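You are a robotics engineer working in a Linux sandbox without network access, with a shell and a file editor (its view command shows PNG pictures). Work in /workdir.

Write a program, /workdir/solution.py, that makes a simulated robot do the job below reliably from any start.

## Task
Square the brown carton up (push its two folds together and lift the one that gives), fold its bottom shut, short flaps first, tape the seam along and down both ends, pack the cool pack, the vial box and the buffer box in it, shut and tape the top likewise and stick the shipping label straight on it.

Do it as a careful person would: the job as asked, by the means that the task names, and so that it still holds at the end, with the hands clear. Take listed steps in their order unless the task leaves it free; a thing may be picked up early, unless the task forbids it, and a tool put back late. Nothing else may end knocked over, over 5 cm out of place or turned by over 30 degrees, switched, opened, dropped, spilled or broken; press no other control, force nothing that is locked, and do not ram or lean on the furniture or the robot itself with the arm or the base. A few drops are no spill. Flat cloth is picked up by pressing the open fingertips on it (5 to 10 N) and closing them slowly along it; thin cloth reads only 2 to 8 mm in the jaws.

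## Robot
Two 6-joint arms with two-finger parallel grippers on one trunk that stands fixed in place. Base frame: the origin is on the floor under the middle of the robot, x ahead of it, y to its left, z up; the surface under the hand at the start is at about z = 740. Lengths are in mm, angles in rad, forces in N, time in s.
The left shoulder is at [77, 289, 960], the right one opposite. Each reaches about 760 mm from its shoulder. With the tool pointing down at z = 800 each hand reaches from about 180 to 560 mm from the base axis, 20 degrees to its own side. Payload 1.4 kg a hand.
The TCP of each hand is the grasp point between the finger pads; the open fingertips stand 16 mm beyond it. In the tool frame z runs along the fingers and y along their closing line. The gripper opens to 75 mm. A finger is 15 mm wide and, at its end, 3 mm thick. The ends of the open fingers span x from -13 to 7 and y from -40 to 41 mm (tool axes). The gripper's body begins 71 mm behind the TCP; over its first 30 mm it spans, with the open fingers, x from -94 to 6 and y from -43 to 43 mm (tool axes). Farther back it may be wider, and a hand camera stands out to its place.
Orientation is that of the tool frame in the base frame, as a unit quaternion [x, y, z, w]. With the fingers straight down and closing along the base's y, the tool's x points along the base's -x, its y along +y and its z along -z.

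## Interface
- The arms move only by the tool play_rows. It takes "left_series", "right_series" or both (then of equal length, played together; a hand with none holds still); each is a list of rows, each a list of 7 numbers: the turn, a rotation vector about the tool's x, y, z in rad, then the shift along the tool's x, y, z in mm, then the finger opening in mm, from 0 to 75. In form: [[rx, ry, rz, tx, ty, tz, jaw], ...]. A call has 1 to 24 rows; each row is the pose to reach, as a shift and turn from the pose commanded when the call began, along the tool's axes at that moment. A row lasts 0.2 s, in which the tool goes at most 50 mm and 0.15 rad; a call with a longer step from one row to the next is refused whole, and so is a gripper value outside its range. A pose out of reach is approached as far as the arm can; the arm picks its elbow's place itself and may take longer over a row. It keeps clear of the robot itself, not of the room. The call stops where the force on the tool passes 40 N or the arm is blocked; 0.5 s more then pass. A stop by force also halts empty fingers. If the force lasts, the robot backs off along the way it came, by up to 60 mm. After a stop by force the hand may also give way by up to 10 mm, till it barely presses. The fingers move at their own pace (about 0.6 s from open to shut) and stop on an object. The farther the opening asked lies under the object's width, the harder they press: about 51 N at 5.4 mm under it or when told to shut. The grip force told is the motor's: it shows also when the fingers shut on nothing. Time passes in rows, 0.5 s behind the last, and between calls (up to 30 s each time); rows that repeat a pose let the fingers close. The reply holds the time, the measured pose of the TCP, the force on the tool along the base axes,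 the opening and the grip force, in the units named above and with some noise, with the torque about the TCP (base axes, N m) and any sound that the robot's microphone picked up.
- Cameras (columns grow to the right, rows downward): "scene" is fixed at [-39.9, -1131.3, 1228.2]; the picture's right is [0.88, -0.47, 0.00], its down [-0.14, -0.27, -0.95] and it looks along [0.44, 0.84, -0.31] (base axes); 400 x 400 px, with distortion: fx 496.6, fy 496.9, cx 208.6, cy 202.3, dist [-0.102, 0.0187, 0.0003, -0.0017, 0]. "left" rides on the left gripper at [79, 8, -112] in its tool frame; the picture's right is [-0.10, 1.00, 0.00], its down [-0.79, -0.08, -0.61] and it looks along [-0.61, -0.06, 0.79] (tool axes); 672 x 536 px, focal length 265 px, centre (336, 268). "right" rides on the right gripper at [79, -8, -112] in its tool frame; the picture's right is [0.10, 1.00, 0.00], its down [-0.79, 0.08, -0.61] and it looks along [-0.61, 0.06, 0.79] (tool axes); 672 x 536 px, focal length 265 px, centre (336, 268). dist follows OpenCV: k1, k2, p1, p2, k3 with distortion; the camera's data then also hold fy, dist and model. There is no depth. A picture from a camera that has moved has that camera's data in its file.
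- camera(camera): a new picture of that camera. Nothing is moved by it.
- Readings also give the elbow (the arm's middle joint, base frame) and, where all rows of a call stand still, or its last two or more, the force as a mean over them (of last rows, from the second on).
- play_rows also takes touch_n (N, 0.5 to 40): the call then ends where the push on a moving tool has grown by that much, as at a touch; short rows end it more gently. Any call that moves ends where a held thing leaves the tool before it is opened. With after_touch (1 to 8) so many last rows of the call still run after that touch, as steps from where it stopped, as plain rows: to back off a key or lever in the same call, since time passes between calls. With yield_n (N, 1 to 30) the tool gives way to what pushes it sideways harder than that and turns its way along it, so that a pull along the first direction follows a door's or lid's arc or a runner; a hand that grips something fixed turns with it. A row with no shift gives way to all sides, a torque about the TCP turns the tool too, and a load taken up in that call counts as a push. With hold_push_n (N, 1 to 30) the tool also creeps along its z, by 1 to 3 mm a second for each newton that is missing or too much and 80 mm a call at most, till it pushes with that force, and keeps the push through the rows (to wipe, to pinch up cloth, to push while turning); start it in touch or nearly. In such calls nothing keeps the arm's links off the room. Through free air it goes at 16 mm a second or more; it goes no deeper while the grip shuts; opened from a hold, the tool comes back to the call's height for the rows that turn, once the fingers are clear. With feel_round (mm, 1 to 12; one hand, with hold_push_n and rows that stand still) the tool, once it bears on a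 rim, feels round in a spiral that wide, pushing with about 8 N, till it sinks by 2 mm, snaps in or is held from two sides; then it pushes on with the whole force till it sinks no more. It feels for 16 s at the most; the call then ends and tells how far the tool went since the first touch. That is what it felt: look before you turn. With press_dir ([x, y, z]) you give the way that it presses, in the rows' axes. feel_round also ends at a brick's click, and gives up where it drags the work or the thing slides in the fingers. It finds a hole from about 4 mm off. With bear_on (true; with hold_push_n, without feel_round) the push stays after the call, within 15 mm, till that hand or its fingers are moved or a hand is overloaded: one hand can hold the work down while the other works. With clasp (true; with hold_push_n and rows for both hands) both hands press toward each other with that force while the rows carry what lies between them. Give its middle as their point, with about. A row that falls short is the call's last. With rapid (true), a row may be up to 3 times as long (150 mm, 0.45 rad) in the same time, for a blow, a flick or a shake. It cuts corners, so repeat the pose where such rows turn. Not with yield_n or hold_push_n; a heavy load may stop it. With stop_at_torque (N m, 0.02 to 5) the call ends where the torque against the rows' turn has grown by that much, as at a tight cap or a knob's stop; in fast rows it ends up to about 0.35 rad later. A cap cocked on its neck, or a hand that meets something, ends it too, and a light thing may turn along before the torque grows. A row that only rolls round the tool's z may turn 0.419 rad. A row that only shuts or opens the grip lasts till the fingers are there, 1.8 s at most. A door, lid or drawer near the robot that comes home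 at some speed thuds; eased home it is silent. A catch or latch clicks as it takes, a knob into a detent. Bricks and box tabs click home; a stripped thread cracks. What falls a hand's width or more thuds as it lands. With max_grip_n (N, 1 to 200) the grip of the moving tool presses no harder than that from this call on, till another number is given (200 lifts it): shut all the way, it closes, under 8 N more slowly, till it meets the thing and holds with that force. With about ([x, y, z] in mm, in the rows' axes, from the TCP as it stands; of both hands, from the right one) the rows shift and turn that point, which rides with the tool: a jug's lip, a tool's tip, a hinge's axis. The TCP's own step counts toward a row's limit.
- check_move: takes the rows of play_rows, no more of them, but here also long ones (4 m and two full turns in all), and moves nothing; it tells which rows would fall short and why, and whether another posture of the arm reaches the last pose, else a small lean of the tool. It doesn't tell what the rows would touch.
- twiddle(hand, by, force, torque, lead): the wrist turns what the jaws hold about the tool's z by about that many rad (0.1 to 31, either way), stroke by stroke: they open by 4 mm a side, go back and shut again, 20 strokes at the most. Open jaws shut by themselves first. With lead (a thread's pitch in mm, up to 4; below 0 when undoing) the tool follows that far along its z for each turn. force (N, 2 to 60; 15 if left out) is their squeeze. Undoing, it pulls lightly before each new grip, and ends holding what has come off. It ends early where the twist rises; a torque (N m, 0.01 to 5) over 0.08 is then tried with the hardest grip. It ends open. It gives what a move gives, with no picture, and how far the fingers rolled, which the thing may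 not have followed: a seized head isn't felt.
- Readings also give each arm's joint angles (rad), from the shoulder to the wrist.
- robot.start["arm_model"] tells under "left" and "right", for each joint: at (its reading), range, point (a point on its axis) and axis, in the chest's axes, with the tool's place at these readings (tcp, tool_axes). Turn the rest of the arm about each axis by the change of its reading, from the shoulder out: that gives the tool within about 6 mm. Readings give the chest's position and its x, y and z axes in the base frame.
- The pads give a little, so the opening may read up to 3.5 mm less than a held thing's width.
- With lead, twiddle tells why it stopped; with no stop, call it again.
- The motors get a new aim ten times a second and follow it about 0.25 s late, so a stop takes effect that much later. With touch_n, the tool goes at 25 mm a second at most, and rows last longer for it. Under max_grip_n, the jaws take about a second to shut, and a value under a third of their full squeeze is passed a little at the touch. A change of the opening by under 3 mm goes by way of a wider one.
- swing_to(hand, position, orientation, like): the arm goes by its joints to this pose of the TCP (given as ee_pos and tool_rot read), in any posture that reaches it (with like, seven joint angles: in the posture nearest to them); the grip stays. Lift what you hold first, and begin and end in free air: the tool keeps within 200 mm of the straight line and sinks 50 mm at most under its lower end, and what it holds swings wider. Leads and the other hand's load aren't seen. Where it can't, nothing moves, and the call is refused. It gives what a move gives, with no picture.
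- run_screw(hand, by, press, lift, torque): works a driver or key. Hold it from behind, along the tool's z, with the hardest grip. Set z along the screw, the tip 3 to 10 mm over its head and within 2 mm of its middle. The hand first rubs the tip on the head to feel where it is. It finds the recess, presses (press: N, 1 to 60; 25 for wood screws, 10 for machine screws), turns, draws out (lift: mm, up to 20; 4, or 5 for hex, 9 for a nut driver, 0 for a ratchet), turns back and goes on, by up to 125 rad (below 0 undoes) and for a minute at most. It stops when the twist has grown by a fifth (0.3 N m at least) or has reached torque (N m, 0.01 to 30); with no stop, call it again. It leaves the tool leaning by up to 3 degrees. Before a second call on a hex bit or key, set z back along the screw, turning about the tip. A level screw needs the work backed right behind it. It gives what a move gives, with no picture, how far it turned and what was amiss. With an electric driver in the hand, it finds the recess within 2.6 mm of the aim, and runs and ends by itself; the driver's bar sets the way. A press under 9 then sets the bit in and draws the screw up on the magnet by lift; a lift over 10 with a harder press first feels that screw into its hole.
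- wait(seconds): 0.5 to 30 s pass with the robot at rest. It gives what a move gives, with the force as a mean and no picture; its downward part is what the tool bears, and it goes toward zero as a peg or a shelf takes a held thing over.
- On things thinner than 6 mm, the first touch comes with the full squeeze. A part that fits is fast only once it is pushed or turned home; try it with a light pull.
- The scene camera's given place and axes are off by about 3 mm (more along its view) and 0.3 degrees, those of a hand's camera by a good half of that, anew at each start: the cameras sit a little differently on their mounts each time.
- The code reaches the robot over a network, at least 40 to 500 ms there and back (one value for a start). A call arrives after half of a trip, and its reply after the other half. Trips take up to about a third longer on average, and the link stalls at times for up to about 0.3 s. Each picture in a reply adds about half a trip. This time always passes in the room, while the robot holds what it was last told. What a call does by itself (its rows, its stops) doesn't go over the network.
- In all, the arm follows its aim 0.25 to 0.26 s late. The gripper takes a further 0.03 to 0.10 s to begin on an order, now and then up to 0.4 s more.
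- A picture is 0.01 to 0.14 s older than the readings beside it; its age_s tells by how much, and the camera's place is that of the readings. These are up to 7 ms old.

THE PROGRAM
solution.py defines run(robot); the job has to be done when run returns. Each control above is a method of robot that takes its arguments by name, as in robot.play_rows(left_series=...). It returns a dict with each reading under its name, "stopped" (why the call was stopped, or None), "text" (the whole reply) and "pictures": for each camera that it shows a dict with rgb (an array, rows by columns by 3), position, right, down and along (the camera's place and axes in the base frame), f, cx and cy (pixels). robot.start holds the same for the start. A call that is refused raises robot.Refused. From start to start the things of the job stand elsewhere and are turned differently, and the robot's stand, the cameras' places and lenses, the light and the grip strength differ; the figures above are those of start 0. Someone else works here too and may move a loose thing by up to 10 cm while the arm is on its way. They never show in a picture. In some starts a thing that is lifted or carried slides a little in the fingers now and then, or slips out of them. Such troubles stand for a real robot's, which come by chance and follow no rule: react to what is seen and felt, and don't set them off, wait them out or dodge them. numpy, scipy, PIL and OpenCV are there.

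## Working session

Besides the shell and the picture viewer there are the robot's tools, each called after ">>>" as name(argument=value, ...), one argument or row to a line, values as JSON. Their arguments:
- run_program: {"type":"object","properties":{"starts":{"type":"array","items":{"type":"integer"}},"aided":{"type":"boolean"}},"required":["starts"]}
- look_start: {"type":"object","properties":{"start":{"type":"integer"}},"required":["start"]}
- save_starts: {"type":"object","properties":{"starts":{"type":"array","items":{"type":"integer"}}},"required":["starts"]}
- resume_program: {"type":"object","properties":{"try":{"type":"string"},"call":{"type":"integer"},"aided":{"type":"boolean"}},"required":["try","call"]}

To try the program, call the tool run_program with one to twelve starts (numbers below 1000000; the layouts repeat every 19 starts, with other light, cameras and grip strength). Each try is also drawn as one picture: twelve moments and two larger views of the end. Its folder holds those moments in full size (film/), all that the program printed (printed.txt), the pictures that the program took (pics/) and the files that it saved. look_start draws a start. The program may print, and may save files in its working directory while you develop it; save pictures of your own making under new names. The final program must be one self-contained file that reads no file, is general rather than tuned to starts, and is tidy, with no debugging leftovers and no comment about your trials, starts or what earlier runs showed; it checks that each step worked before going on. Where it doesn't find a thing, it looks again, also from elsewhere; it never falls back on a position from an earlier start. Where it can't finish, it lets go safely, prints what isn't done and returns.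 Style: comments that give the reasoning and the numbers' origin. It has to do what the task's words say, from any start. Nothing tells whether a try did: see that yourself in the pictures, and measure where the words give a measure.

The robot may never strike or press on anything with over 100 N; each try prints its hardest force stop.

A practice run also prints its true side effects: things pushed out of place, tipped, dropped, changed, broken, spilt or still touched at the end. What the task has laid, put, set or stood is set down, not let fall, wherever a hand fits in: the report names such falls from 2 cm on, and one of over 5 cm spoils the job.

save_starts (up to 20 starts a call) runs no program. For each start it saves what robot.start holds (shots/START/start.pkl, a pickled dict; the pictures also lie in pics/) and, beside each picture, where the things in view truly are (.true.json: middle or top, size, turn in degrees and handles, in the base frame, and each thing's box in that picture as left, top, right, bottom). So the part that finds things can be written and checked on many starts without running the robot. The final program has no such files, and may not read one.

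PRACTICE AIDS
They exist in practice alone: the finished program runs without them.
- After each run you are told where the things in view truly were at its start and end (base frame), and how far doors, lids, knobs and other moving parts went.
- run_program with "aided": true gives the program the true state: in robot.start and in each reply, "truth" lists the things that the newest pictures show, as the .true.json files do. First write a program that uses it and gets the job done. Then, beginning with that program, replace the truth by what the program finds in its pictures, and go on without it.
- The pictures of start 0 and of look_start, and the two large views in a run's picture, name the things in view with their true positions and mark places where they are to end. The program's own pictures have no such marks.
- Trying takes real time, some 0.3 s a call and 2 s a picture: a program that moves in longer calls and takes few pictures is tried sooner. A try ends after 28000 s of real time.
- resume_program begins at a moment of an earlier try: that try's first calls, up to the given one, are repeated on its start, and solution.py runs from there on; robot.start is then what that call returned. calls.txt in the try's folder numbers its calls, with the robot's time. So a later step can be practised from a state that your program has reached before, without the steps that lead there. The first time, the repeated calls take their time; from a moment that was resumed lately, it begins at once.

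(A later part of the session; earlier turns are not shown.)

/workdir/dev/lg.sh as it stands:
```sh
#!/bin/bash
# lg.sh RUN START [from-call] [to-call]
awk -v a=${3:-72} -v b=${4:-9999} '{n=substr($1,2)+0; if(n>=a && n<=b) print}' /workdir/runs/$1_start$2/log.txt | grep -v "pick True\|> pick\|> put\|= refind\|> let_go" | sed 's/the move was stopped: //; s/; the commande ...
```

>>> run_program(
  starts=[7,3,9,10,12,13,15,16],
  aided=true,
)

```text
start 7: the program ran to its end; ended at 1095 s after 509 calls; force stops 0; side effects: none; picture: runs/075_start7/film.png
truly, at the start (base frame, mm): brown carton middle [415.0, 75.0, 742.0], turned -90.0 degrees; cool pack middle [554.0, 380.0, 752.0], turned 157.0 degrees; brown carton inside top [370.0, 75.0, 818.0], turned -90.0 degrees; vial box middle [370.0, 260.0, 760.0], turned -2.0 degrees; buffer box middle [502.0, 255.0, 758.0], turned -47.0 degrees; shipping label middle [600.0, -225.0, 815.0], turned -90.0 degrees; brown carton back bottom flap middle [326.0, -75.0, 751.0], turned to 0.0 degrees (shut 90.0, open 0.0); brown carton left bottom flap middle [330.0, 110.0, 748.0], turned to 0.0 degrees (shut 90.0, open 0.0); brown carton back wall middle [415.0, -75.0, 751.0], turned to 178.0 degrees (shut 90.0, open 0.0); brown carton front bottom flap middle [326.0, 75.0, 742.0], turned to 0.0 degrees (shut 90.0, open 0.0); brown carton left wall middle [415.0, 110.0, 748.0], turned to 2.0 degrees (shut 90.0, open 0.0); brown carton back top flap middle [504.0, -75.0, 751.0], turned to 0.0 degrees (shut 90.0, open 0.0); brown carton left top flap middle [500.0, 110.0, 748.0], turned to 0.0 degrees (shut 90.0, open 0.0); brown carton front top flap middle [504.0, 75.0, 742.0], turned to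 0.0 degrees (shut 90.0, open 0.0); red tape gun middle [439.0, -351.0, 769.0], turned 10.0 degrees; label feeder middle [626.0, -225.0, 777.0], turned -90.0 degrees
truly, at the end (base frame, mm): brown carton middle [302.0, 1.0, 866.0], turned -87.0 degrees; cool pack middle [554.0, 380.0, 752.0], turned 157.0 degrees; brown carton inside top [379.0, 5.0, 911.0], turned -87.0 degrees; vial box middle [290.0, 282.0, 760.0], turned 29.0 degrees; buffer box middle [502.0, 255.0, 758.0], turned -47.0 degrees; shipping label middle [600.0, -225.0, 815.0], turned -90.0 degrees; red tape gun middle [440.0, -352.0, 769.0], turned 10.0 degrees; brown carton left wall middle [374.0, 114.0, 866.0], turned to 88.0 degrees (shut 90.0, open 0.0); brown carton right wall middle [385.0, -110.0, 866.0], turned to 88.0 degrees (shut 90.0, open 0.0); brown carton left bottom flap middle [374.0, 76.0, 913.0], turned to 90.0 degrees (shut 90.0, open 0.0); brown carton right bottom flap middle [384.0, -71.0, 913.0], turned to 90.2 degrees (shut 90.0, open 0.0); brown carton left top flap middle [374.0, 114.0, 782.0], turned to 0.2 degrees (shut 90.0, open 0.0); brown carton right top flap middle [384.0, -110.0, 782.0], turned to -0.0 degrees (shut 90.0, open 0.0); rotor bucket middle [573.0, -655.0, 784.0], turned -80.0 degrees; brown carton front bottom flap middle [340.0, 3.0, 917.0], turned to 90.3 degrees (shut 90.0, open 0.0); label feeder middle [626.0, -225.0, 777.0], turned -90.0 degrees
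truly, parts that move: brown carton back bottom flap turns from 90 (shut) to 0 (open) degrees: 0 at the start, -0.2 to 90.5 on the way, 90.3 at the end; brown carton left bottom flap turns from 90 (shut) to 0 (open) degrees: 0 at the start, 0 to 143.3 on the way, 90 at the end; brown carton back wall turns from 90 (shut) to 0 (open) degrees: 178 at the start, 45 to 178 on the way, 92 at the end; brown carton front bottom flap turns from 90 (shut) to 0 (open) degrees: 0 at the start, 0 to 90.3 on the way, 90.3 at the end; brown carton left wall turns from 90 (shut) to 0 (open) degrees: 2 at the start, 2 to 135 on the way, 88 at the end; brown carton back top flap turns from 90 (shut) to 0 (open) degrees: 0 at the start, -0.1 to 4.2 on the way, 1.5 at the end; brown carton left top flap turns from 90 (shut) to 0 (open) degrees: 0 at the start, 0 to 0.2 on the way, 0.2 at the end; brown carton front top flap turns from 90 (shut) to 0 (open) degrees: 0 at the start, -1.3 to 1 on the way, -0.6 at the end
Trouble: the move was stopped: stopped in row 16 (right hand): the held thing left the tool; the commanded pose is now the measured one
Trouble: the move was stopped: right hand out of reach, approached as far as the arm can
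Trouble: the move was stopped: right hand out of reach, approached as far as the arm can
Not done: shutting and taping its bottom; turning it over; packing the three items; shutting and taping its top; sticking the label on

start 3: the program ran to its end; ended at 2722 s after 1330 calls; force stops 0; side effects: none; picture: runs/075_start3/film.png
truly, at the start (base frame, mm): brown carton middle [415.0, -25.0, 742.0], turned -90.0 degrees; cool pack middle [505.0, 304.0, 752.0], turned -60.0 degrees; brown carton inside top [370.0, -25.0, 818.0], turned -90.0 degrees; vial box middle [415.0, 123.0, 760.0], turned 2.0 degrees; buffer box middle [621.0, 170.0, 758.0], turned -95.0 degrees; shipping label middle [600.0, -325.0, 815.0], turned -90.0 degrees; brown carton back bottom flap middle [326.0, -175.0, 751.0], turned to 0.0 degrees (shut 90.0, open 0.0); brown carton front bottom flap middle [326.0, -25.0, 742.0], turned to 0.0 degrees (shut 90.0, open 0.0); brown carton back wall middle [415.0, -175.0, 751.0], turned to 178.0 degrees (shut 90.0, open 0.0); brown carton left bottom flap middle [330.0, 10.0, 748.0], turned to 0.0 degrees (shut 90.0, open 0.0); brown carton left wall middle [415.0, 10.0, 748.0], turned to 2.0 degrees (shut 90.0, open 0.0); brown carton back top flap middle [504.0, -175.0, 751.0], turned to 0.0 degrees (shut 90.0, open 0.0); brown carton front top flap middle [504.0, -25.0, 742.0], turned to 0.0 degrees (shut 90.0, open 0.0); brown carton left top flap middle [500.0, 10.0, 748.0], turned to 0.0 degrees (shut 90.0, open 0.0); red tape gun middle [439.0, -451.0, 769.0], turned 10.0 degrees; label feeder middle [626.0, -325.0, 777.0], turned -90.0 degrees
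truly, at the end (base frame, mm): brown carton middle [450.0, 31.0, 792.0], turned -88.0 degrees; shipping label middle [336.0, 28.0, 846.0], turned 2.0 degrees; red tape gun middle [439.0, -451.0, 769.0], turned 10.0 degrees; brown carton left wall middle [368.0, 138.0, 792.0], turned to 88.9 degrees (shut 90.0, open 0.0); brown carton left top flap middle [371.0, 100.0, 839.0], turned to 89.8 degrees (shut 90.0, open 0.0); label feeder middle [626.0, -325.0, 777.0], turned -90.0 degrees; brown carton right wall middle [378.0, -85.0, 792.0], turned to 88.9 degrees (shut 90.0, open 0.0); brown carton right top flap middle [376.0, -47.0, 839.0], turned to 89.8 degrees (shut 90.0, open 0.0); brown carton back top flap middle [334.0, 24.0, 843.0], turned to 89.4 degrees (shut 90.0, open 0.0); brown carton front top flap middle [412.0, 29.0, 843.0], turned to 90.1 degrees (shut 90.0, open 0.0)
truly, parts that move: brown carton back bottom flap turns from 90 (shut) to 0 (open) degrees: 0 at the start, -1.1 to 90.4 on the way, 90 at the end; brown carton front bottom flap turns from 90 (shut) to 0 (open) degrees: 0 at the start, 0 to 90.4 on the way, 90 at the end; brown carton back wall turns from 90 (shut) to 0 (open) degrees: 178 at the start, 45 to 178 on the way, 91.1 at the end; brown carton left bottom flap turns from 90 (shut) to 0 (open) degrees: 0 at the start, 0 to 145.9 on the way, 89.7 at the end; brown carton left wall turns from 90 (shut) to 0 (open) degrees: 2 at the start, 2 to 135 on the way, 88.9 at the end; brown carton back top flap turns from 90 (shut) to 0 (open) degrees: 0 at the start, -2 to 90.3 on the way, 89.4 at the end; brown carton front top flap turns from 90 (shut) to 0 (open) degrees: 0 at the start, -1.7 to 90.3 on the way, 90.1 at the end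; brown carton left top flap turns from 90 (shut) to 0 (open) degrees: 0 at the start, 0 to 101.8 on the way, 89.8 at the end
Trouble: a long flap has slipped from under the hand
Trouble: a hand does not get to its place
Trouble: a long flap has slipped from under the hand
Trouble: a long flap has slipped from under the hand
Trouble: the move was stopped: left hand out of reach, approached as far as the arm can
Trouble: the move was stopped: left hand out of reach, approached as far as the arm can
Trouble: the move was stopped: left hand out of reach, approached as far as the arm can
Not done: sticking the label on

start 9: the program ran to its end; ended at 3561 s after 1725 calls; force stops 0; side effects: none; picture: runs/075_start9/film.png
truly, at the start (base frame, mm): brown carton middle [383.0, -23.0, 742.0], turned -117.0 degrees; cool pack middle [440.0, 337.0, 752.0], turned -68.0 degrees; brown carton inside top [343.0, -3.0, 818.0], turned -117.0 degrees; vial box middle [306.0, 315.0, 760.0], turned -119.0 degrees; buffer box middle [402.0, 186.0, 758.0], turned -163.0 degrees; shipping label middle [600.0, -295.0, 815.0], turned -101.0 degrees; red tape gun middle [383.0, -373.0, 769.0], turned 5.0 degrees; brown carton left bottom flap middle [323.0, 47.0, 748.0], turned to 0.0 degrees (shut 90.0, open 0.0); brown carton front bottom flap middle [304.0, 17.0, 742.0], turned to 0.0 degrees (shut 90.0, open 0.0); brown carton left wall middle [399.0, 8.0, 748.0], turned to 2.0 degrees (shut 90.0, open 0.0); brown carton right top flap middle [374.0, -227.0, 744.0], turned to -0.0 degrees (shut 90.0, open 0.0); brown carton right wall middle [299.0, -188.0, 744.0], turned to 2.0 degrees (shut 90.0, open 0.0); brown carton back top flap middle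 [394.0, -197.0, 751.0], turned to 0.0 degrees (shut 90.0, open 0.0); brown carton left top flap middle [475.0, -31.0, 748.0], turned to 0.0 degrees (shut 90.0, open 0.0); brown carton back wall middle [315.0, -157.0, 751.0], turned to 178.0 degrees (shut 90.0, open 0.0); brown carton back bottom flap middle [236.0, -116.0, 751.0], turned to 0.0 degrees (shut 90.0, open 0.0)
truly, at the end (base frame, mm): brown carton middle [276.0, 20.0, 792.0], turned 93.0 degrees; shipping label middle [317.0, 26.0, 846.0], turned 2.0 degrees; red tape gun middle [383.0, -373.0, 769.0], turned 5.0 degrees; brown carton right wall middle [348.0, 137.0, 792.0], turned to 88.9 degrees (shut 90.0, open 0.0); brown carton right top flap middle [350.0, 98.0, 839.0], turned to 89.7 degrees (shut 90.0, open 0.0); label feeder middle [625.0, -300.0, 777.0], turned -101.0 degrees; brown carton left wall middle [358.0, -87.0, 792.0], turned to 88.9 degrees (shut 90.0, open 0.0); brown carton left top flap middle [356.0, -49.0, 839.0], turned to 89.7 degrees (shut 90.0, open 0.0); rotor bucket middle [525.0, -700.0, 784.0], turned -95.0 degrees; brown carton back top flap middle [391.0, 28.0, 843.0], turned to 90.0 degrees (shut 90.0, open 0.0); brown carton front top flap middle [314.0, 22.0, 843.0], turned to 90.0 degrees (shut 90.0, open 0.0)
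truly, parts that move: brown carton left bottom flap turns from 90 (shut) to 0 (open) degrees: 0 at the start, 0 to 145.4 on the way, 89.7 at the end; brown carton front bottom flap turns from 90 (shut) to 0 (open) degrees: 0 at the start, 0 to 90.3 on the way, 90 at the end; brown carton left wall turns from 90 (shut) to 0 (open) degrees: 2 at the start, 2 to 135 on the way, 88.9 at the end; brown carton right top flap turns from 90 (shut) to 0 (open) degrees: -0 at the start, -0 to 101.2 on the way, 89.7 at the end; brown carton right wall turns from 90 (shut) to 0 (open) degrees: 2 at the start, 2 to 135 on the way, 88.9 at the end; brown carton back top flap turns from 90 (shut) to 0 (open) degrees: 0 at the start, -1.4 to 90.4 on the way, 90 at the end; brown carton left top flap turns from 90 (shut) to 0 (open) degrees: 0 at the start, 0 to 101.6 on the way, 89.7 at the end; brown carton back wall turns from 90 (shut) to 0 (open) degrees: 178 at the start, 45 to 178 on the way, 91.1 at the end
Trouble: a long flap has slipped from under the hand
Trouble: the tape does not hold
Trouble: the tape does not hold
Trouble: the move was stopped: left hand out of reach, approached as far as the arm can
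Trouble: the move was stopped: left hand out of reach, approached as far as the arm can
Trouble: the move was stopped: left hand out of reach, approached as far as the arm can
Not done: sticking the label on

start 10: the program ran to its end; ended at 1774 s after 774 calls; force stops 0; side effects: sh buffer was dropped, not set down; picture: runs/075_start10/film.png
truly, at the start (base frame, mm): brown carton middle [467.0, -68.0, 742.0], turned -68.0 degrees; cool pack middle [454.0, 350.0, 752.0], turned 169.0 degrees; brown carton inside top [426.0, -85.0, 818.0], turned -68.0 degrees; vial box middle [449.0, 132.0, 760.0], turned 132.0 degrees; buffer box middle [587.0, 269.0, 758.0], turned 32.0 degrees; shipping label middle [700.0, -329.0, 815.0], turned -106.0 degrees; brown carton front bottom flap middle [385.0, -102.0, 742.0], turned to 0.0 degrees (shut 90.0, open 0.0); brown carton left bottom flap middle [375.0, -68.0, 748.0], turned to 0.0 degrees (shut 90.0, open 0.0); brown carton back bottom flap middle [442.0, -240.0, 751.0], turned to 0.0 degrees (shut 90.0, open 0.0); brown carton left wall middle [453.0, -36.0, 748.0], turned to 2.0 degrees (shut 90.0, open 0.0); brown carton right bottom flap middle [459.0, -271.0, 744.0], turned to -0.0 degrees (shut 90.0, open 0.0); brown carton left top flap middle [532.0, -3.0, 748.0], turned to 0.0 degrees (shut 90.0, open 0.0); brown carton back wall middle [524.0, -207.0, 751.0], turned to 178.0 degrees (shut 90.0, open 0.0); brown carton front top flap middle [549.0, -34.0, 742.0], turned to 0.0 degrees (shut 90.0, open 0.0); brown carton back top flap middle [606.0, -173.0, 751.0], turned to 0.0 degrees (shut 90.0, open 0.0)
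truly, at the end (base frame, mm): brown carton middle [442.0, 24.0, 792.0], turned -87.0 degrees; shipping label middle [329.0, 22.0, 845.0], turned 3.0 degrees; red tape gun middle [523.0, -496.0, 769.0], turned -1.0 degrees; brown carton left wall middle [359.0, 130.0, 792.0], turned to 88.9 degrees (shut 90.0, open 0.0); brown carton left top flap middle [362.0, 92.0, 839.0], turned to 89.9 degrees (shut 90.0, open 0.0); brown carton right wall middle [371.0, -93.0, 792.0], turned to 88.9 degrees (shut 90.0, open 0.0); brown carton right top flap middle [368.0, -55.0, 839.0], turned to 89.9 degrees (shut 90.0, open 0.0); brown carton left bottom flap middle [362.0, 92.0, 745.0], turned to 89.7 degrees (shut 90.0, open 0.0); brown carton front top flap middle [403.0, 22.0, 843.0], turned to 90.2 degrees (shut 90.0, open 0.0); brown carton back top flap middle [326.0, 15.0, 843.0], turned to 89.9 degrees (shut 90.0, open 0.0)
truly, parts that move: brown carton front bottom flap turns from 90 (shut) to 0 (open) degrees: 0 at the start, 0 to 90.4 on the way, 90 at the end; brown carton left bottom flap turns from 90 (shut) to 0 (open) degrees: 0 at the start, 0 to 146 on the way, 89.7 at the end; brown carton back bottom flap turns from 90 (shut) to 0 (open) degrees: 0 at the start, -0.2 to 90.4 on the way, 90 at the end; brown carton left wall turns from 90 (shut) to 0 (open) degrees: 2 at the start, 2 to 135 on the way, 88.9 at the end; brown carton right bottom flap turns from 90 (shut) to 0 (open) degrees: -0 at the start, -0 to 143.4 on the way, 89.7 at the end; brown carton left top flap turns from 90 (shut) to 0 (open) degrees: 0 at the start, 0 to 110.6 on the way, 89.9 at the end; brown carton back wall turns from 90 (shut) to 0 (open) degrees: 178 at the start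, 45 to 178 on the way, 91.1 at the end; brown carton front top flap turns from 90 (shut) to 0 (open) degrees: 0 at the start, -3.1 to 90.3 on the way, 90.2 at the end
Trouble: a long flap has slipped from under the hand
The carton is packed, taped and labelled.

start 12: the program ran to its end; ended at 2018 s after 885 calls; force stops 0; side effects: none; picture: runs/075_start12/film.png
truly, at the start (base frame, mm): brown carton middle [355.0, -95.0, 742.0], turned -86.0 degrees; cool pack middle [411.0, 135.0, 752.0], turned -164.0 degrees; brown carton inside top [310.0, -98.0, 818.0], turned -86.0 degrees; vial box middle [534.0, 123.0, 760.0], turned 83.0 degrees; buffer box middle [374.0, 248.0, 758.0], turned -18.0 degrees; shipping label middle [635.0, -395.0, 815.0], turned -101.0 degrees; brown carton back bottom flap middle [276.0, -251.0, 751.0], turned to 0.0 degrees (shut 90.0, open 0.0); brown carton front bottom flap middle [266.0, -101.0, 742.0], turned to 0.0 degrees (shut 90.0, open 0.0); brown carton left bottom flap middle [268.0, -66.0, 748.0], turned to 0.0 degrees (shut 90.0, open 0.0); brown carton back wall middle [365.0, -245.0, 751.0], turned to 178.0 degrees (shut 90.0, open 0.0); brown carton left wall middle [353.0, -60.0, 748.0], turned to 2.0 degrees (shut 90.0, open 0.0); brown carton left top flap middle [437.0, -55.0, 748.0], turned to 0.0 degrees (shut 90.0, open 0.0); brown carton back top flap middle [453.0, -239.0, 751.0], turned to 0.0 degrees (shut 90.0, open 0.0); brown carton front top flap middle [444.0, -90.0, 742.0], turned to 0.0 degrees (shut 90.0, open 0.0); leaflet middle [728.0, 0.0, 873.0], turned -91.0 degrees
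truly, at the end (base frame, mm): brown carton middle [308.0, 74.0, 792.0], turned 43.0 degrees; shipping label middle [635.0, -395.0, 815.0], turned -101.0 degrees; red tape gun middle [458.0, -547.0, 769.0], turned 7.0 degrees; brown carton right top flap middle [415.0, 69.0, 839.0], turned to 89.9 degrees (shut 90.0, open 0.0); brown carton right wall middle [443.0, 96.0, 792.0], turned to 89.0 degrees (shut 90.0, open 0.0); brown carton front top flap middle [334.0, 47.0, 843.0], turned to 90.2 degrees (shut 90.0, open 0.0); label feeder middle [661.0, -400.0, 777.0], turned -101.0 degrees; brown carton left top flap middle [308.0, -31.0, 839.0], turned to 89.9 degrees (shut 90.0, open 0.0); brown carton left wall middle [280.0, -58.0, 792.0], turned to 89.0 degrees (shut 90.0, open 0.0)
truly, parts that move: brown carton back bottom flap turns from 90 (shut) to 0 (open) degrees: 0 at the start, -0.6 to 90.7 on the way, 90 at the end; brown carton front bottom flap turns from 90 (shut) to 0 (open) degrees: 0 at the start, 0 to 90.4 on the way, 90 at the end; brown carton left bottom flap turns from 90 (shut) to 0 (open) degrees: 0 at the start, 0 to 143 on the way, 89.7 at the end; brown carton back wall turns from 90 (shut) to 0 (open) degrees: 178 at the start, 45 to 178 on the way, 91 at the end; brown carton left wall turns from 90 (shut) to 0 (open) degrees: 2 at the start, 2 to 135 on the way, 89 at the end; brown carton left top flap turns from 90 (shut) to 0 (open) degrees: 0 at the start, 0 to 101.8 on the way, 89.9 at the end; brown carton back top flap turns from 90 (shut) to 0 (open) degrees: 0 at the start, -2.2 to 90.3 on the way, 89.6 at the end; brown carton front top flap turns from 90 (shut) to 0 (open) degrees: 0 at the start, -2.3 to 90.3 on the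 way, 90.2 at the end
Trouble: a hand does not get to its place
Trouble: a long flap has slipped from under the hand
Trouble: the right arm finds no free way to [229.  94. 897.]
Trouble: the right arm finds no free way to [229.  94. 897.]
Not done: shutting and taping its top; sticking the label on

start 13: the program ran to its end; ended at 950 s after 462 calls; force stops 0; side effects: none; picture: runs/075_start13/film.png
truly, at the start (base frame, mm): brown carton middle [487.0, -41.0, 742.0], turned -93.0 degrees; cool pack middle [504.0, 305.0, 752.0], turned -142.0 degrees; brown carton inside top [442.0, -39.0, 818.0], turned -93.0 degrees; vial box middle [403.0, 155.0, 760.0], turned -135.0 degrees; buffer box middle [676.0, -153.0, 758.0], turned 75.0 degrees; shipping label middle [697.0, -350.0, 815.0], turned -123.0 degrees; brown carton back bottom flap middle [391.0, -187.0, 751.0], turned to 0.0 degrees (shut 90.0, open 0.0); brown carton back wall middle [480.0, -191.0, 751.0], turned to 178.0 degrees (shut 90.0, open 0.0); brown carton front bottom flap middle [398.0, -37.0, 742.0], turned to 0.0 degrees (shut 90.0, open 0.0); brown carton left bottom flap middle [404.0, -2.0, 748.0], turned to 0.0 degrees (shut 90.0, open 0.0); brown carton back top flap middle [569.0, -195.0, 751.0], turned to 0.0 degrees (shut 90.0, open 0.0); brown carton left wall middle [488.0, -6.0, 748.0], turned to 2.0 degrees (shut 90.0, open 0.0); red tape gun middle [486.0, -410.0, 769.0], turned 8.0 degrees; brown carton front top flap middle [576.0, -45.0, 742.0], turned to 0.0 degrees (shut 90.0, open 0.0); brown carton left top flap middle [573.0, -10.0, 748.0], turned to 0.0 degrees (shut 90.0, open 0.0); label feeder middle [719.0, -365.0, 777.0], turned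 -123.0 degrees
truly, at the end (base frame, mm): brown carton middle [283.0, 149.0, 862.0], turned -91.0 degrees; cool pack middle [504.0, 305.0, 752.0], turned -142.0 degrees; brown carton inside top [358.0, 148.0, 909.0], turned -91.0 degrees; vial box middle [363.0, 349.0, 760.0], turned -180.0 degrees; buffer box middle [676.0, -153.0, 758.0], turned 75.0 degrees; shipping label middle [697.0, -350.0, 815.0], turned -123.0 degrees; brown carton left wall middle [361.0, 261.0, 864.0], turned to 90.3 degrees (shut 90.0, open 0.0); brown carton left bottom flap middle [360.0, 223.0, 911.0], turned to 90.0 degrees (shut 90.0, open 0.0); brown carton front bottom flap middle [320.0, 149.0, 914.0], turned to 90.2 degrees (shut 90.0, open 0.0); brown carton left top flap middle [364.0, 260.0, 780.0], turned to 1.6 degrees (shut 90.0, open 0.0); brown carton back bottom flap middle [397.0, 149.0, 916.0], turned to 90.3 degrees (shut 90.0, open 0.0); red tape gun middle [487.0, -411.0, 769.0], turned 8.0 degrees; brown carton back wall middle [436.0, 148.0, 866.0], turned to 89.7 degrees (shut 90.0, open 0.0); brown carton front top flap middle [285.0, 149.0, 774.0], turned to -0.8 degrees (shut 90.0, open 0.0); brown carton back top flap middle [438.0, 148.0, 778.0], turned to 1.0 degrees (shut 90.0, open 0.0); brown carton right top flap middle [360.0, 37.0, 780.0], turned to 0.0 degrees (shut 90.0, open 0.0)
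truly, parts that move: brown carton back bottom flap turns from 90 (shut) to 0 (open) degrees: 0 at the start, -1.7 to 90.4 on the way, 90.3 at the end; brown carton back wall turns from 90 (shut) to 0 (open) degrees: 178 at the start, 45 to 178 on the way, 89.7 at the end; brown carton front bottom flap turns from 90 (shut) to 0 (open) degrees: 0 at the start, 0 to 90.4 on the way, 90.2 at the end; brown carton left bottom flap turns from 90 (shut) to 0 (open) degrees: 0 at the start, 0 to 142.1 on the way, 90 at the end; brown carton back top flap turns from 90 (shut) to 0 (open) degrees: 0 at the start, -0.1 to 3 on the way, 1 at the end; brown carton left wall turns from 90 (shut) to 0 (open) degrees: 2 at the start, 2 to 135 on the way, 90.3 at the end; brown carton front top flap turns from 90 (shut) to 0 (open) degrees: 0 at the start, -1.9 to 1 on the way, -0.8 at the end; brown carton left top flap turns from 90 (shut) to 0 (open) degrees: 0 at the start, 0 to 2.4 on the way, 1.6 at the end
Trouble: the pictures do not agree
Trouble: a long flap has slipped from under the hand
Trouble: the move was stopped: right hand out of reach, approached as far as the arm can
Trouble: the carton does not stand as it should
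Not done: shutting and taping its bottom; turning it over; packing the three items; shutting and taping its top; sticking the label on

start 15: the program ran to its end; ended at 482 s after 212 calls; force stops 0; side effects: none; picture: runs/075_start15/film.png
truly, at the start (base frame, mm): brown carton middle [372.0, -136.0, 742.0], turned -69.0 degrees; cool pack middle [387.0, 201.0, 752.0], turned -125.0 degrees; brown carton inside top [330.0, -152.0, 818.0], turned -69.0 degrees; vial box middle [321.0, 57.0, 760.0], turned -23.0 degrees; buffer box middle [508.0, 124.0, 758.0], turned 127.0 degrees; shipping label middle [568.0, -421.0, 815.0], turned -88.0 degrees; brown carton front bottom flap middle [289.0, -167.0, 742.0], turned to 0.0 degrees (shut 90.0, open 0.0); brown carton left bottom flap middle [280.0, -133.0, 748.0], turned to 0.0 degrees (shut 90.0, open 0.0); brown carton back bottom flap middle [342.0, -308.0, 751.0], turned to 0.0 degrees (shut 90.0, open 0.0); brown carton left wall middle [359.0, -103.0, 748.0], turned to 2.0 degrees (shut 90.0, open 0.0); brown carton back wall middle [425.0, -276.0, 751.0], turned to 178.0 degrees (shut 90.0, open 0.0); brown carton right bottom flap middle [359.0, -339.0, 744.0], turned to -0.0 degrees (shut 90.0, open 0.0); brown carton front top flap middle [455.0, -104.0, 742.0], turned to 0.0 degrees (shut 90.0, open 0.0); brown carton left top flap middle [439.0, -73.0, 748.0], turned to 0.0 degrees (shut 90.0, open 0.0); brown carton back top flap middle [508.0, -244.0, 751.0], turned to 0.0 degrees (shut 90.0, open 0.0); label feeder middle [594.0, -420.0, 777.0], turned -88.0 degrees
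truly, at the end (base frame, mm): cool pack middle [387.0, 201.0, 752.0], turned -125.0 degrees; brown carton inside top [334.0, -22.0, 818.0], turned -89.0 degrees; vial box middle [561.0, 237.0, 760.0], turned 90.0 degrees; shipping label middle [568.0, -421.0, 815.0], turned -88.0 degrees; red tape gun middle [407.0, -590.0, 769.0], turned 13.0 degrees; brown carton right bottom flap middle [295.0, -208.0, 744.0], turned to 0.0 degrees (shut 90.0, open 0.0); brown carton right wall middle [380.0, -207.0, 744.0], turned to 2.0 degrees (shut 90.0, open 0.0); label feeder middle [594.0, -420.0, 777.0], turned -88.0 degrees; brown carton back bottom flap middle [291.0, -173.0, 751.0], turned to 0.0 degrees (shut 90.0, open 0.0); brown carton back wall middle [380.0, -172.0, 751.0], turned to 178.0 degrees (shut 90.0, open 0.0); brown carton right top flap middle [465.0, -206.0, 744.0], turned to -0.0 degrees (shut 90.0, open 0.0); brown carton back top flap middle [469.0, -171.0, 751.0], turned to 0.0 degrees (shut 90.0, open 0.0)
truly, parts that move: brown carton front bottom flap turns from 90 (shut) to 0 (open) degrees: 0 at the start, 0 to 0.1 on the way, 0.1 at the end; brown carton left bottom flap turns from 90 (shut) to 0 (open) degrees: 0 at the start, 0 to 0 on the way, 0 at the end; brown carton back bottom flap turns from 90 (shut) to 0 (open) degrees: 0 at the start, 0 to 0 on the way, 0 at the end; brown carton left wall turns from 90 (shut) to 0 (open) degrees: 2 at the start, 2 to 2 on the way, 2 at the end; brown carton back wall turns from 90 (shut) to 0 (open) degrees: 178 at the start, 178 to 178 on the way, 178 at the end; brown carton right bottom flap turns from 90 (shut) to 0 (open) degrees: -0 at the start, -0 to -0 on the way, 0 at the end;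 brown carton front top flap turns from 90 (shut) to 0 (open) degrees: 0 at the start, 0 to 0.1 on the way, 0.1 at the end; brown carton left top flap turns from 90 (shut) to 0 (open) degrees: 0 at the start, 0 to 0 on the way, 0 at the end
Trouble: there is no room to put the items aside
Trouble: there is no room to put the items aside
Trouble: there is no room to put the items aside
Not done: squaring the carton up; shutting and taping its bottom; turning it over; packing the three items; shutting and taping its top; sticking the label on

start 16: the program ran to its end; ended at 1461 s after 685 calls; force stops 0; side effects: none; picture: runs/075_start16/film.png
truly, at the start (base frame, mm): brown carton middle [427.0, -33.0, 742.0], turned -91.0 degrees; cool pack middle [492.0, 188.0, 752.0], turned -75.0 degrees; brown carton inside top [383.0, -31.0, 818.0], turned -91.0 degrees; vial box middle [369.0, 183.0, 760.0], turned 97.0 degrees; buffer box middle [597.0, 214.0, 758.0], turned -46.0 degrees; shipping label middle [680.0, -328.0, 815.0], turned -94.0 degrees; red tape gun middle [480.0, -413.0, 769.0], turned 14.0 degrees; brown carton right bottom flap middle [338.0, -216.0, 744.0], turned to -0.0 degrees (shut 90.0, open 0.0); brown carton back bottom flap middle [335.0, -180.0, 751.0], turned to 0.0 degrees (shut 90.0, open 0.0); brown carton right wall middle [423.0, -218.0, 744.0], turned to 2.0 degrees (shut 90.0, open 0.0); brown carton back wall middle [424.0, -182.0, 751.0], turned to 178.0 degrees (shut 90.0, open 0.0); brown carton right top flap middle [508.0, -219.0, 744.0], turned to -0.0 degrees (shut 90.0, open 0.0); brown carton back top flap middle [513.0, -184.0, 751.0], turned to 0.0 degrees (shut 90.0, open 0.0)
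truly, at the end (base frame, mm): brown carton middle [307.0, 71.0, 792.0], turned 45.0 degrees; shipping label middle [680.0, -328.0, 815.0], turned -94.0 degrees; red tape gun middle [478.0, -414.0, 769.0], turned 14.0 degrees; brown carton right top flap middle [414.0, 69.0, 839.0], turned to 89.9 degrees (shut 90.0, open 0.0); brown carton right wall middle [441.0, 96.0, 792.0], turned to 89.5 degrees (shut 90.0, open 0.0); brown carton front top flap middle [334.0, 44.0, 843.0], turned to 90.2 degrees (shut 90.0, open 0.0); brown carton left top flap middle [310.0, -35.0, 839.0], turned to 89.9 degrees (shut 90.0, open 0.0); brown carton left wall middle [283.0, -63.0, 792.0], turned to 89.5 degrees (shut 90.0, open 0.0)
truly, parts that move: brown carton right bottom flap turns from 90 (shut) to 0 (open) degrees: -0 at the start, -0 to 143 on the way, 89.7 at the end; brown carton back bottom flap turns from 90 (shut) to 0 (open) degrees: 0 at the start, -0.3 to 90.8 on the way, 90 at the end; brown carton right wall turns from 90 (shut) to 0 (open) degrees: 2 at the start, 2 to 135 on the way, 89.5 at the end; brown carton back wall turns from 90 (shut) to 0 (open) degrees: 178 at the start, 45 to 178 on the way, 90.5 at the end; brown carton right top flap turns from 90 (shut) to 0 (open) degrees: -0 at the start, -0 to 93.6 on the way, 89.9 at the end; brown carton back top flap turns from 90 (shut) to 0 (open) degrees: 0 at the start, -1.7 to 90.4 on the way, 89.7 at the end; brown carton front bottom flap turns from 90 (shut) to 0 (open) degrees: 0 at the start, 0 to 90.8 on the way, 90.3 at the end; brown carton left bottom flap turns from 90 (shut) to 0 (open) degrees: 0 at the start, 0 to 145.9 on the way, 89.7 at the end
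Trouble: the right arm finds no free way to [228.  92. 898.]
Trouble: the right arm finds no free way to [228.  92. 897.]
Trouble: the right arm finds no free way to [228.  92. 897.]
Not done: shutting and taping its top; sticking the label on
```

```bash
cd /workdir; tail -qn1 runs/075_start*/log.txt; W=175 dev/lg.sh 075 10 170 800 | grep -v "confirm\|gauge"
```

```text
#774 t1774  end real 2587 cpu 135 rss 294
#885 t2018  end real 2953 cpu 222 rss 301
#462 t950  end real 1398 cpu 112 rss 304
#212 t482  end real 699 cpu 73 rss 297
#685 t1461  end real 2205 cpu 162 rss 303
#1330 t2722  end real 4140 cpu 297 rss 303
#509 t1095  end real 1671 cpu 139 rss 298
#1725 t3561  end real 5779 cpu 301 rss 300
#182 t424 = measure (from 178) stilts [387.2 -0.2] 1.7° s0.95 sk -2.2 fl [ 1. 4. 1. -1.] | err [-0.8 3.8 0.4] -0.3° walls 87.5 b 0,0,0,0 t 0,0,0,0
#185 t427 = measure (from 182) stilts [387.3 -0.3] 1.7° s0.96 sk -2.3 fl [ 2. 3. 0. -1.] | err [-0.7 3.7 0.3] -0.4° walls 87.5 b 0,0,0,0 t 0,0,0,0
#185 t427 > fold_short_flaps 152
#200 t475 = measure (from 197) stilts [390.1 0.2] 3.3° s0.95 sk -2.0 fl [62. 60. -0. -1.] | err [-0.9 3.7 0.1] -0.3° walls 87.7 b 88,86,0,0 t 0,0,0,0
#200 t475 > fold_long_flaps False
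#223 t519 = measure (from 219) stilts [392.8 1.3] 2.8° s0.94 sk -0.8 fl [90. 90. 76. 82.] | err [0.3 5.3 0. ] -0.6° walls 88.4 b 90,90,90,90 t 0,0,-1,2
#223 t519 > tape_half 
#240 t557 heard rip, rip, rip
#241 t560 heard rip, rip
#244 t567 heard rip, rip
#246 t573 heard snap
#259 t597 = measure (from 255) stilts [391.5 -0.6] 2.9° s0.97 sk -1.7 fl [75. 76. 91. 55.] | err [-0.5 3.4 -0.1] -0.2° walls 88.2 b 91,90,90,90 t 0,0,0,1
#259 t597 > fold_long_flaps False
#282 t640 = measure (from 278) stilts [378.7 4. ] 2.9° s0.99 sk -1.0 fl [90. 90. 92. 77.] | err [ 0.2 5. -0.6] -0.5° walls 88.2 b 90,90,90,90 t 0,0,-1,2
#282 t640 > tape_half 
#299 t677 heard rip, rip
#300 t680 heard rip, rip
#303 t687 heard rip, rip
#305 t693 heard snap
#317 t716 = measure (from 313) stilts [377.6 2.7] 3.1° s0.97 sk -1.8 fl [90. 91. 92. 84.] | err [-0.4 4.2 -0.2] 0.0° walls 88.2 b 90,90,90,90 t 0,0,0,1
#317 t716 = taped_halves (from 317) [False True]
#317 t716 > steer [388. 0. 740.] 2.040401472938542 [78.5 38. 0. ] [1. 0. 0.]
#330 t748 = measure (from 327) stilts [376. -4.3] -37.9° s0.96 sk -2.7 fl [85. 86. 90. 91.] | err [0.5 2.2 0.3] -0.1° walls 88.2 b 89,89,90,90 t 0,0,0,0
#330 t748 = taped_halves (from 330) [False False]
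#330 t748 > steer [388. 0. 740.] 0.6610150699738853 [-25. 113.5 0. ] [0. 1. 0.]
#340 t772 = measure (from 337) stilts [380.2 3.2] 4.4° s0.97 sk -1.6 fl [79. 79. 91. 89.] | err [-0.8 3.7 0.4] -0.3° walls 88.2 b 89,89,90,90 t 0,0,0,0
#340 t772 > hold_down 
#345 t785 > tape_half 
#361 t821 heard rip, rip
#362 t824 heard rip, rip
#365 t831 heard rip, rip
#367 t837 heard snap
#380 t861 = measure (from 376) stilts [381.1 2.9] 4.4° s0.98 sk -1.6 fl [90. 90. 90. 89.] | err [0.1 3.4 0.4] -0.3° walls 88.2 b 90,90,90,90 t 0,0,0,0
#380 t861 = taped_halves (from 380) [ True True]
#380 t861 STEP turn_over
#383 t864 = measure (from 380) stilts [380.9 3.2] 4.5° s0.91 sk -2.0 fl [89. 90. 90. 89.] | err [-0.1 3.7 0.2] -0.1° walls 88.2 b 90,90,90,90 t 0,0,0,0
#383 t864 > clasp 
#399 t904 = measure (from 395) lying shut [381.5 7.6] 0.0° s0.97 sk 1.7 fl [-1. -2. 1. -1.] | err [ 0.5 3.6 -0.8] -0.5° walls 88.2 b 90,90,90,90 t 0,0,0,-1
#399 t904 > clasp 
#415 t946 = measure (from 411) upright [372.6 21.5] -1.5° s0.93 sk 1.8 fl [ 3. 5. 1. -2.] | err [-0.4 4. 0.1] -0.5° walls 88.2 b 89,89,90,90 t 1,0,1,-1
#415 t946 STEP pack_items
#418 t949 = measure (from 415) upright [372.2 21.2] -1.5° s0.95 sk 2.3 fl [ 2. 5. 1. -2.] | err [-0.8 3.7 -0. ] -0.5° walls 88.2 b 89,89,90,90 t 1,0,1,-1
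#430 t975 > lay_in left
#441 t1002 = seen_inside cool pack (from 438) True
#445 t1012 = measure (from 441) upright [372.7 21.6] -1.5° s0.96 sk 1.9 fl [ 2. 5. 1. -2.] | err [-0.3 4.1 -0.1] -0.5° walls 88.2 b 89,89,90,90 t 1,0,1,-1
#455 t1038 > lay_in left
#467 t1071 = seen_inside vial box (from 464) True
#471 t1081 = measure (from 467) upright [372.7 21.5] -1.5° s0.95 sk 2.1 fl [ 2. 5. 1. -2.] | err [-0.3 4. -0.2] -0.4° walls 88.2 b 89,89,90,90 t 1,0,1,-1
#471 t1081 > haul buffer box
#483 t1105 = haul True
#496 t1130 > lay_in left
#508 t1159 heard thud
#510 t1163 = seen_inside buffer box (from 507) True
#510 t1163 STEP seal_top
#514 t1173 = measure (from 510) upright [373.9 21.5] -1.5° s0.94 sk 2.0 fl [ 2. 5. 1. -2.] | err [-0.6 4. -0.3] -0.2° walls 88.2 b 89,89,90,90 t 1,0,1,-1
#514 t1173 > fold_short_flaps 103
#529 t1217 = measure (from 526) upright [374.2 21.4] -1.5° s0.97 sk 2.0 fl [61. 61. 0. -2.] | err [-0.3 3.9 -0.7] -0.2° walls 88.2 b 89,89,90,90 t 63,62,1,-1
#529 t1217 > fold_long_flaps True
#566 t1297 = measure (from 562) upright [371.7 17.4] -7.1° s0.92 sk 1.5 fl [84. 84. 25. 74.] | err [ 2.2 6.4 -0.8] -0.6° walls 88.9 b 89,89,90,90 t 90,90,90,90
#566 t1297 FAILED a long flap has slipped from under the hand fold_long_flaps:1944 < seal:2081 < seal_top:2602
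#574 t1314 = measure (from 570) upright [370.1 14.9] -6.9° s0.96 sk -0.1 fl [76. 76. 51. 51.] | err [ 0.6 3.9 -1. ] -0.5° walls 88.9 b 89,89,90,90 t 87,87,52,52
#574 t1314 > fold_long_flaps False
#596 t1356 = measure (from 592) upright [360.6 21.6] -8.9° s0.93 sk 1.3 fl [89. 90. 89. 95.] | err [ 1.6 6.6 -1.1] -0.2° walls 88.9 b 89,89,90,90 t 90,90,85,90
#596 t1356 > tape_half 
#615 t1398 heard rip, snap, rip, rip
#616 t1401 heard rip, rip
#619 t1408 heard rip, rip
#621 t1413 heard snap
#634 t1442 = measure (from 629) upright [359.4 19. ] -9.2° s0.95 sk -0.1 fl [79. 79. 90. 90.] | err [ 0.4 3.5 -1.1] -0.5° walls 88.9 b 89,89,90,90 t 90,90,90,90
#634 t1442 = taped_halves (from 634) [False True]
#634 t1442 > steer [373. 20. 740.] 2.2557533568595316 [78.5 38. 0. ] [1. 0. 0.]
#647 t1477 = measure (from 644) upright [367.5 20.3] -43.3° s0.99 sk 0.2 fl [84. 85. 90. 91.] | err [ 0. 2.8 -0.1] -0.1° walls 88.9 b 89,89,90,90 t 89,89,90,90
#647 t1477 = taped_halves (from 647) [False False]
#647 t1477 > steer [373. 20. 740.] 0.7553560596085305 [-25. 113.5 0. ] [0. 1. 0.]
#657 t1503 = measure (from 654) upright [364. 21.3] 2.3° s0.96 sk 1.5 fl [75. 89. 91. 92.] | err [-0. 2.8 0. ] -0.3° walls 88.9 b 89,89,90,90 t 89,89,90,90
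#657 t1503 > hold_down 
#665 t1519 > tape_half 
#684 t1565 heard rip, rip, rip
#685 t1568 heard rip, rip
#688 t1574 heard rip, rip
#690 t1580 heard snap
#703 t1610 = measure (from 698) upright [364.3 22.9] 2.3° s0.98 sk 1.9 fl [73. 90. 89. 90.] | err [ 0.3 4.4 -0.1] -0.3° walls 88.9 b 89,89,90,90 t 90,90,90,89
#703 t1610 = taped_halves (from 703) [ True True]
#703 t1610 STEP label_carton
#706 t1614 = measure (from 703) upright [364.4 22.7] 2.3° s0.96 sk 2.2 fl [72. 90. 89. 90.] | err [ 0.4 4.2 -0.1] -0.2° walls 88.9 b 89,89,90,90 t 90,90,90,89
#708 t1623 > peel 
#725 t1660 > stick 
#741 t1697 = measure (from 738) upright [365.3 23. ] 2.7° s0.86 sk 2.1 fl [69. 91. 90. 89.] | err [ 0.3 4.5 -0.3] -0.4° walls 88.9 b 89,89,90,90 t 89,89,90,89
#741 t1697 = stuck_label (from 738) [329. 27. 844.]@92
#741 t1697 > smooth [329. 27. 844.]@92
#748 t1722 STEP return_gun
#774 t1774 end real 2587 cpu 135 rss 294
```

View /workdir/runs/075_start10/film.png

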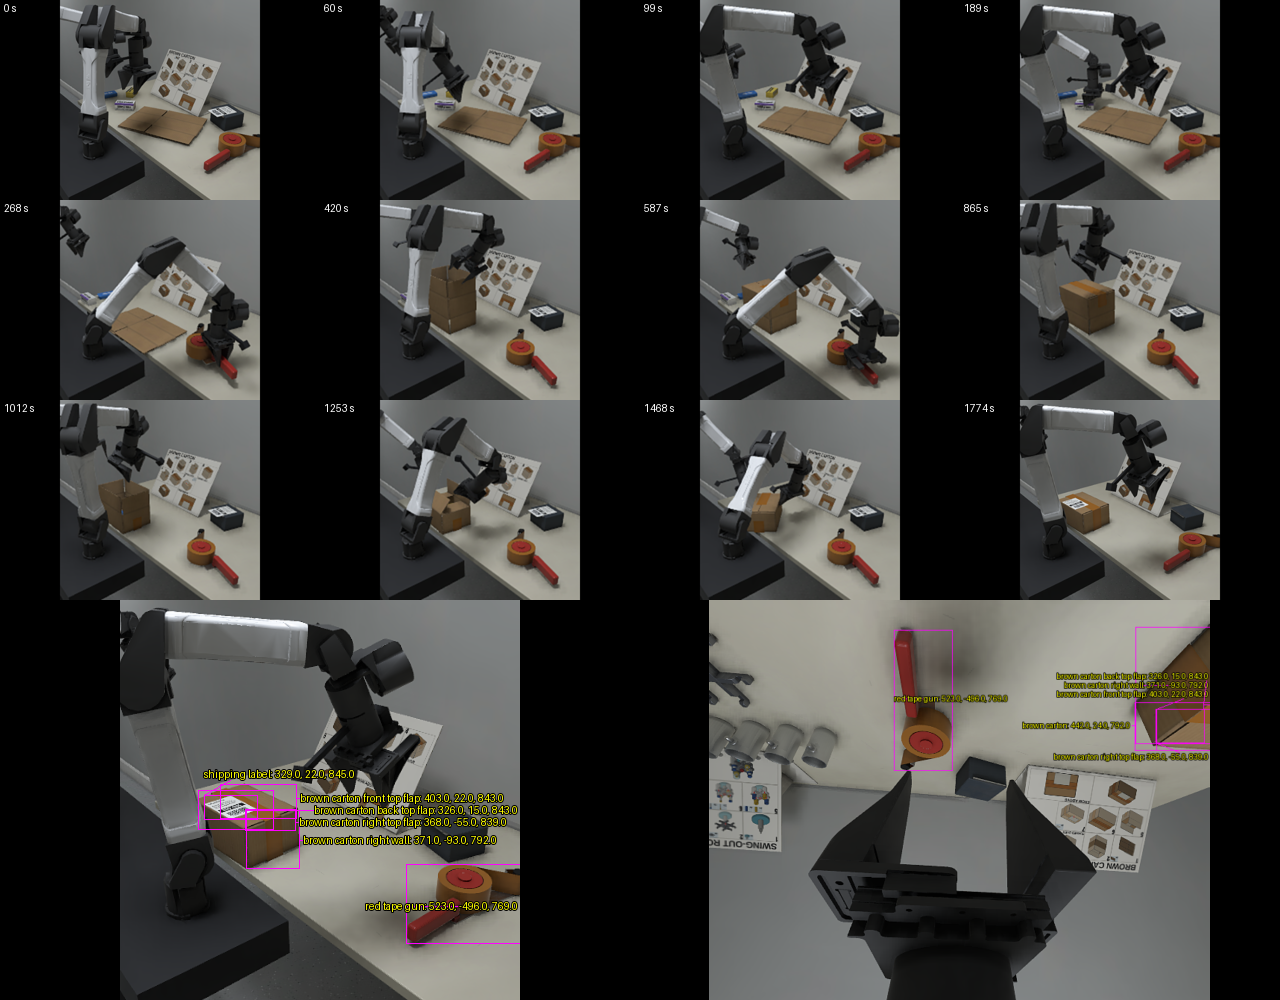

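```bash
cd /workdir && f(){ echo == $1; W=190 dev/lg.sh 075 $1 $2 $3 | grep -v "confirm\|heard rip, rip$\|heard rip, rip, rip$\|heard snap" | sed 's/= measure (from [0-9]*)/=m/; s/ walls [0-9.]*//; s/ t[0-9]* / /'; }; f 7 180 520; f 13 0 470
```

```text
== 7
#181 =m stilts [385. 0.5] -1.0° s0.93 sk 1.1 fl [ 1. 2. 0. -1.] | err [-3. 2. 0.3] -0.5° b 0,0,0,0 t 0,0,0,1
#184 =m stilts [384.9 0.5] -1.0° s0.92 sk 1.1 fl [ 1. 1. 0. -1.] | err [-3.1 2. 0.2] -0.5° b 0,0,0,0 t 0,0,0,1
#184 > fold_short_flaps 152
#199 =m stilts [384.9 1.8] -0.9° s0.93 sk -0.4 fl [95. 93. -1. -1.] | err [-3.1 1.8 -0.2] -0.4° b 86,88,0,0 t 0,0,0,1
#199 > fold_long_flaps False
#221 =m stilts [386.9 2.7] -1.1° s0.91 sk 0.6 fl [90. 90. 82. 75.] | err [-2.1 2.7 -0.1] -0.6° b 90,90,89,90 t 0,0,-1,2
#221 > tape_half 
#235 STOPPED stopped in row 16 (right hand): the held thing left the tool
#237 FAILED stopped in row 16 (right hand): the held thing left the tool play:429 < move:433 < tape_half:2015 < seal:2082 < seal_bottom:2585
#248 =m stilts [386.4 0.3] -0.5° s0.84 sk -0.9 fl [92. 91. 54. 75.] | err [-2.1 1.8 -0.1] -0.2° b 87,88,52,53 t 0,0,0,1
#250 > search tape gun [ 422.9 -391.1 740. ] 1
#254 = search [ 382.1 -644.6] 21.2° s0.97 | err [-4.9 -0.6] 0.2°
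#254 = pick False
#277 =m stilts [385.5 0.6] -0.4° s0.88 sk -1.3 fl [74. 73. 52. 47.] | err [-3. 2.1 -0.3] -0.2° b 87,88,52,53 t 0,0,0,1
#277 > fold_long_flaps False
#299 =m stilts [364.7 6.2] -1.4° s0.95 sk -0.6 fl [86. 90. 91. 76.] | err [-1.8 3.2 -0.3] -0.7° b 90,90,88,90 t 0,0,0,3
#299 > tape_half 
#314 gauge [ 0.1 -0. 1.4] (array([-5.1, 1.1, -2.8]), 93) 21.6
#317 heard rip, rip, snap
#338 =m stilts [381.5 152.4] 0.1° s0.65 sk 1.1 fl [90. 87. 91. 83.] | err [-1.5 9.4 0.3] -0.4° b 89,89,88,89 t 0,0,-1,1
#338 = taped_halves (from 338) [False False]
#338 > steer [388. 0. 740.] -0.001179671753017697 [-25. 113.5 0. ] [0. 1. 0.]
#351 =m stilts [386.4 1.5] 2.3° s0.90 sk -1.6 fl [89. 86. 90. 68.] | err [-3.6 1.5 0.5] -0.2° b 89,89,88,89 t 0,0,-1,1
#351 > hold_down 
#359 > tape_half 
#374 gauge [1.1 0. 2.3] (array([-6.2, 0.3, -2.8]), 92) 21.8
#377 heard rip, rip, snap
#392 FAILED right hand out of reach, approached as far as the arm can play:429 < fingers:436 < put:1549 < tape_half:2031 < seal:2076 < seal_bottom:2585
#402 =m stilts [ 473.7 -476.9] 0.2° s0.53 sk 15.1 fl [89. 86. 90. 68.] | err [ 79.2 -621.9 0.5] -0.0° b 89,89,89,90 t 0,0,0,0
#409 =m stilts [390.3 147.8] -0.2° s0.95 sk -1.7 fl [89. 86. 90. 68.] | err [-4.2 2.8 0.5] -0.5° b 89,89,89,90 t 0,0,0,0
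#409 > steer [388. 0. 740.] 0.003898011347738261 [-25. 113.5 0. ] [0. 1. 0.]
#422 =m stilts [387.5 2.6] 2.4° s0.88 sk -2.2 fl [88. 87. 91. 55.] | err [-3. 2.1 0.4] 0.0° b 89,89,89,89 t 0,0,0,0
#422 > fold_long_flaps False
#443 =m stilts [376.7 5.6] 2.4° s0.92 sk -1.4 fl [90. 90. 89. 80.] | err [-1.8 3.6 -0.2] -0.4° b 90,90,90,90 t 0,0,0,0
#443 > tape_half 
#458 gauge [ 1. -0.1 2.3] (array([-5.9, 0.9, -2.8]), 92) 21.6
#476 FAILED right hand out of reach, approached as far as the arm can play:429 < fingers:436 < put:1549 < tape_half:2031 < seal:2082 < seal_bottom:2585
#480 STEP return_gun
#509 end real 1671 cpu 139 rss 298
== 13
#0 STEP survey
#70 FAILED the pictures do not agree survey:2533
#140 places [388. 0. 740.] [378. -85. 740.]@0
#140 carton [486. -39.7] -2.8° s0.89 | err [-1. 1.3] 0.2°
#140 tape gun [ 483.6 -408. ] 8.2° s0.97 | err [-2.4 2. ] 0.2°
#140 label [ 694. -348.8] -33.0° s0.99 | err [-3. 1.2] -0.0°
#140 cool pack [509.3 308.4] 38.3° s0.61 | err [5.3 3.4] 0.3°
#140 vial box [404.1 157.6] 45.2° s0.62 | err [1.1 2.6] 0.2°
#140 buffer box [ 674.9 -151.8] 74.8° s0.94 | err [-1.1 1.2] -0.2°
#140 STEP square_up
#140 > drag [378. -85. 740.]@0
#191 > review 
#204 > push_folds_together [387. -12. 740.]@1
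#222 = push_folds_together 110.17066524163765
#222 > raise_walls [387. -12. 740.]@1 1 110.17066524163765 15
#236 =m lying [387.2 5.7] 1.1° s0.96 sk 0.9 fl [-1. -1. 0. -0.] | err [-1.3 1.2 -0.9] -0.2° b 0,0,0,0 t 0,0,0,0
#236 STEP seal_bottom
#236 > clasp 
#252 =m stilts [383.2 -0.7] -1.1° s0.99 sk 1.0 fl [ 1. 3. 0. -0.] | err [-1.3 1.3 0.2] -0.3° b 0,0,0,0 t 0,0,0,0
#255 =m stilts [383.4 -0.7] -1.0° s0.97 sk 0.9 fl [ 2. 2. -0. -0.] | err [-1.1 1.3 0. ] -0.2° b 0,0,0,0 t 0,0,0,0
#255 > fold_short_flaps 152
#270 =m stilts [384.9 -2.4] -1.8° s0.91 sk 0.2 fl [97. 93. -1. -1.] | err [-1.1 1.6 -0.3] -0.2° b 86,87,0,0 t 0,0,0,1
#270 > fold_long_flaps False
#292 =m stilts [385.7 -2.2] -1.9° s0.99 sk 1.3 fl [90. 90. 84. 73.] | err [-1.3 2.3 -0.3] -0.4° b 90,90,88,90 t 0,0,0,1
#292 > tape_half 
#306 gauge [ 0.9 -0.1 1.3] (array([-1.2, 0.1, -2. ]), 91) 21.9
#328 =m stilts [385.7 -2.2] -1.9° s0.92 sk 0.4 fl [76. 75. 91. 46.] | err [-1.3 1.8 -0.4] -0.3° b 91,91,90,90 t 0,0,0,1
#328 > fold_long_flaps False
#350 =m stilts [370.6 2.2] -1.5° s1.00 sk 1.2 fl [90. 90. 91. 72.] | err [-0.9 2.2 -1. ] -0.2° b 90,90,90,90 t 0,0,0,1
#350 FAILED a long flap has slipped from under the hand fold_long_flaps:1944 < seal:2081 < seal_bottom:2585
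#357 =m stilts [370. 1.7] -1.6° s0.91 sk 0.5 fl [92. 89. 92. 61.] | err [-1.5 1.7 -0.5] -0.3° b 90,90,90,90 t 0,0,0,1
#360 =m stilts [369.9 1.7] -1.5° s0.92 sk 0.4 fl [93. 89. 92. 55.] | err [-1.6 1.7 -0.6] -0.3° b 90,90,90,90 t 0,0,0,1
#360 > fold_long_flaps False
#382 =m stilts [360.6 7.4] -1.0° s0.78 sk 0.8 fl [91. 90. 84. 87.] | err [0.6 3.4 1.1] -0.0° b 90,90,90,90 t 1,0,0,2
#382 > tape_half 
#397 gauge [ 1.6 -0. 2. ] (array([-1. , 1.9, -2.2]), 91) 21.9
#400 heard rip, rip, rip, snap
#415 FAILED right hand out of reach, approached as far as the arm can play:429 < fingers:436 < put:1549 < tape_half:2031 < seal:2082 < seal_bottom:2585
#425 =m stilts [ 468.6 -485.9] 1.1° s0.53 sk 15.6 fl [91. 90. 84. 87.] | err [ 109.1 -634.9 2.5] 1.9° b 90,90,90,90 t 1,0,0,1
#432 FAILED the carton does not stand as it should measure:1490 < seal:2065 < seal_bottom:2585
#433 STEP return_gun
#462 end real 1398 cpu 112 rss 304
```

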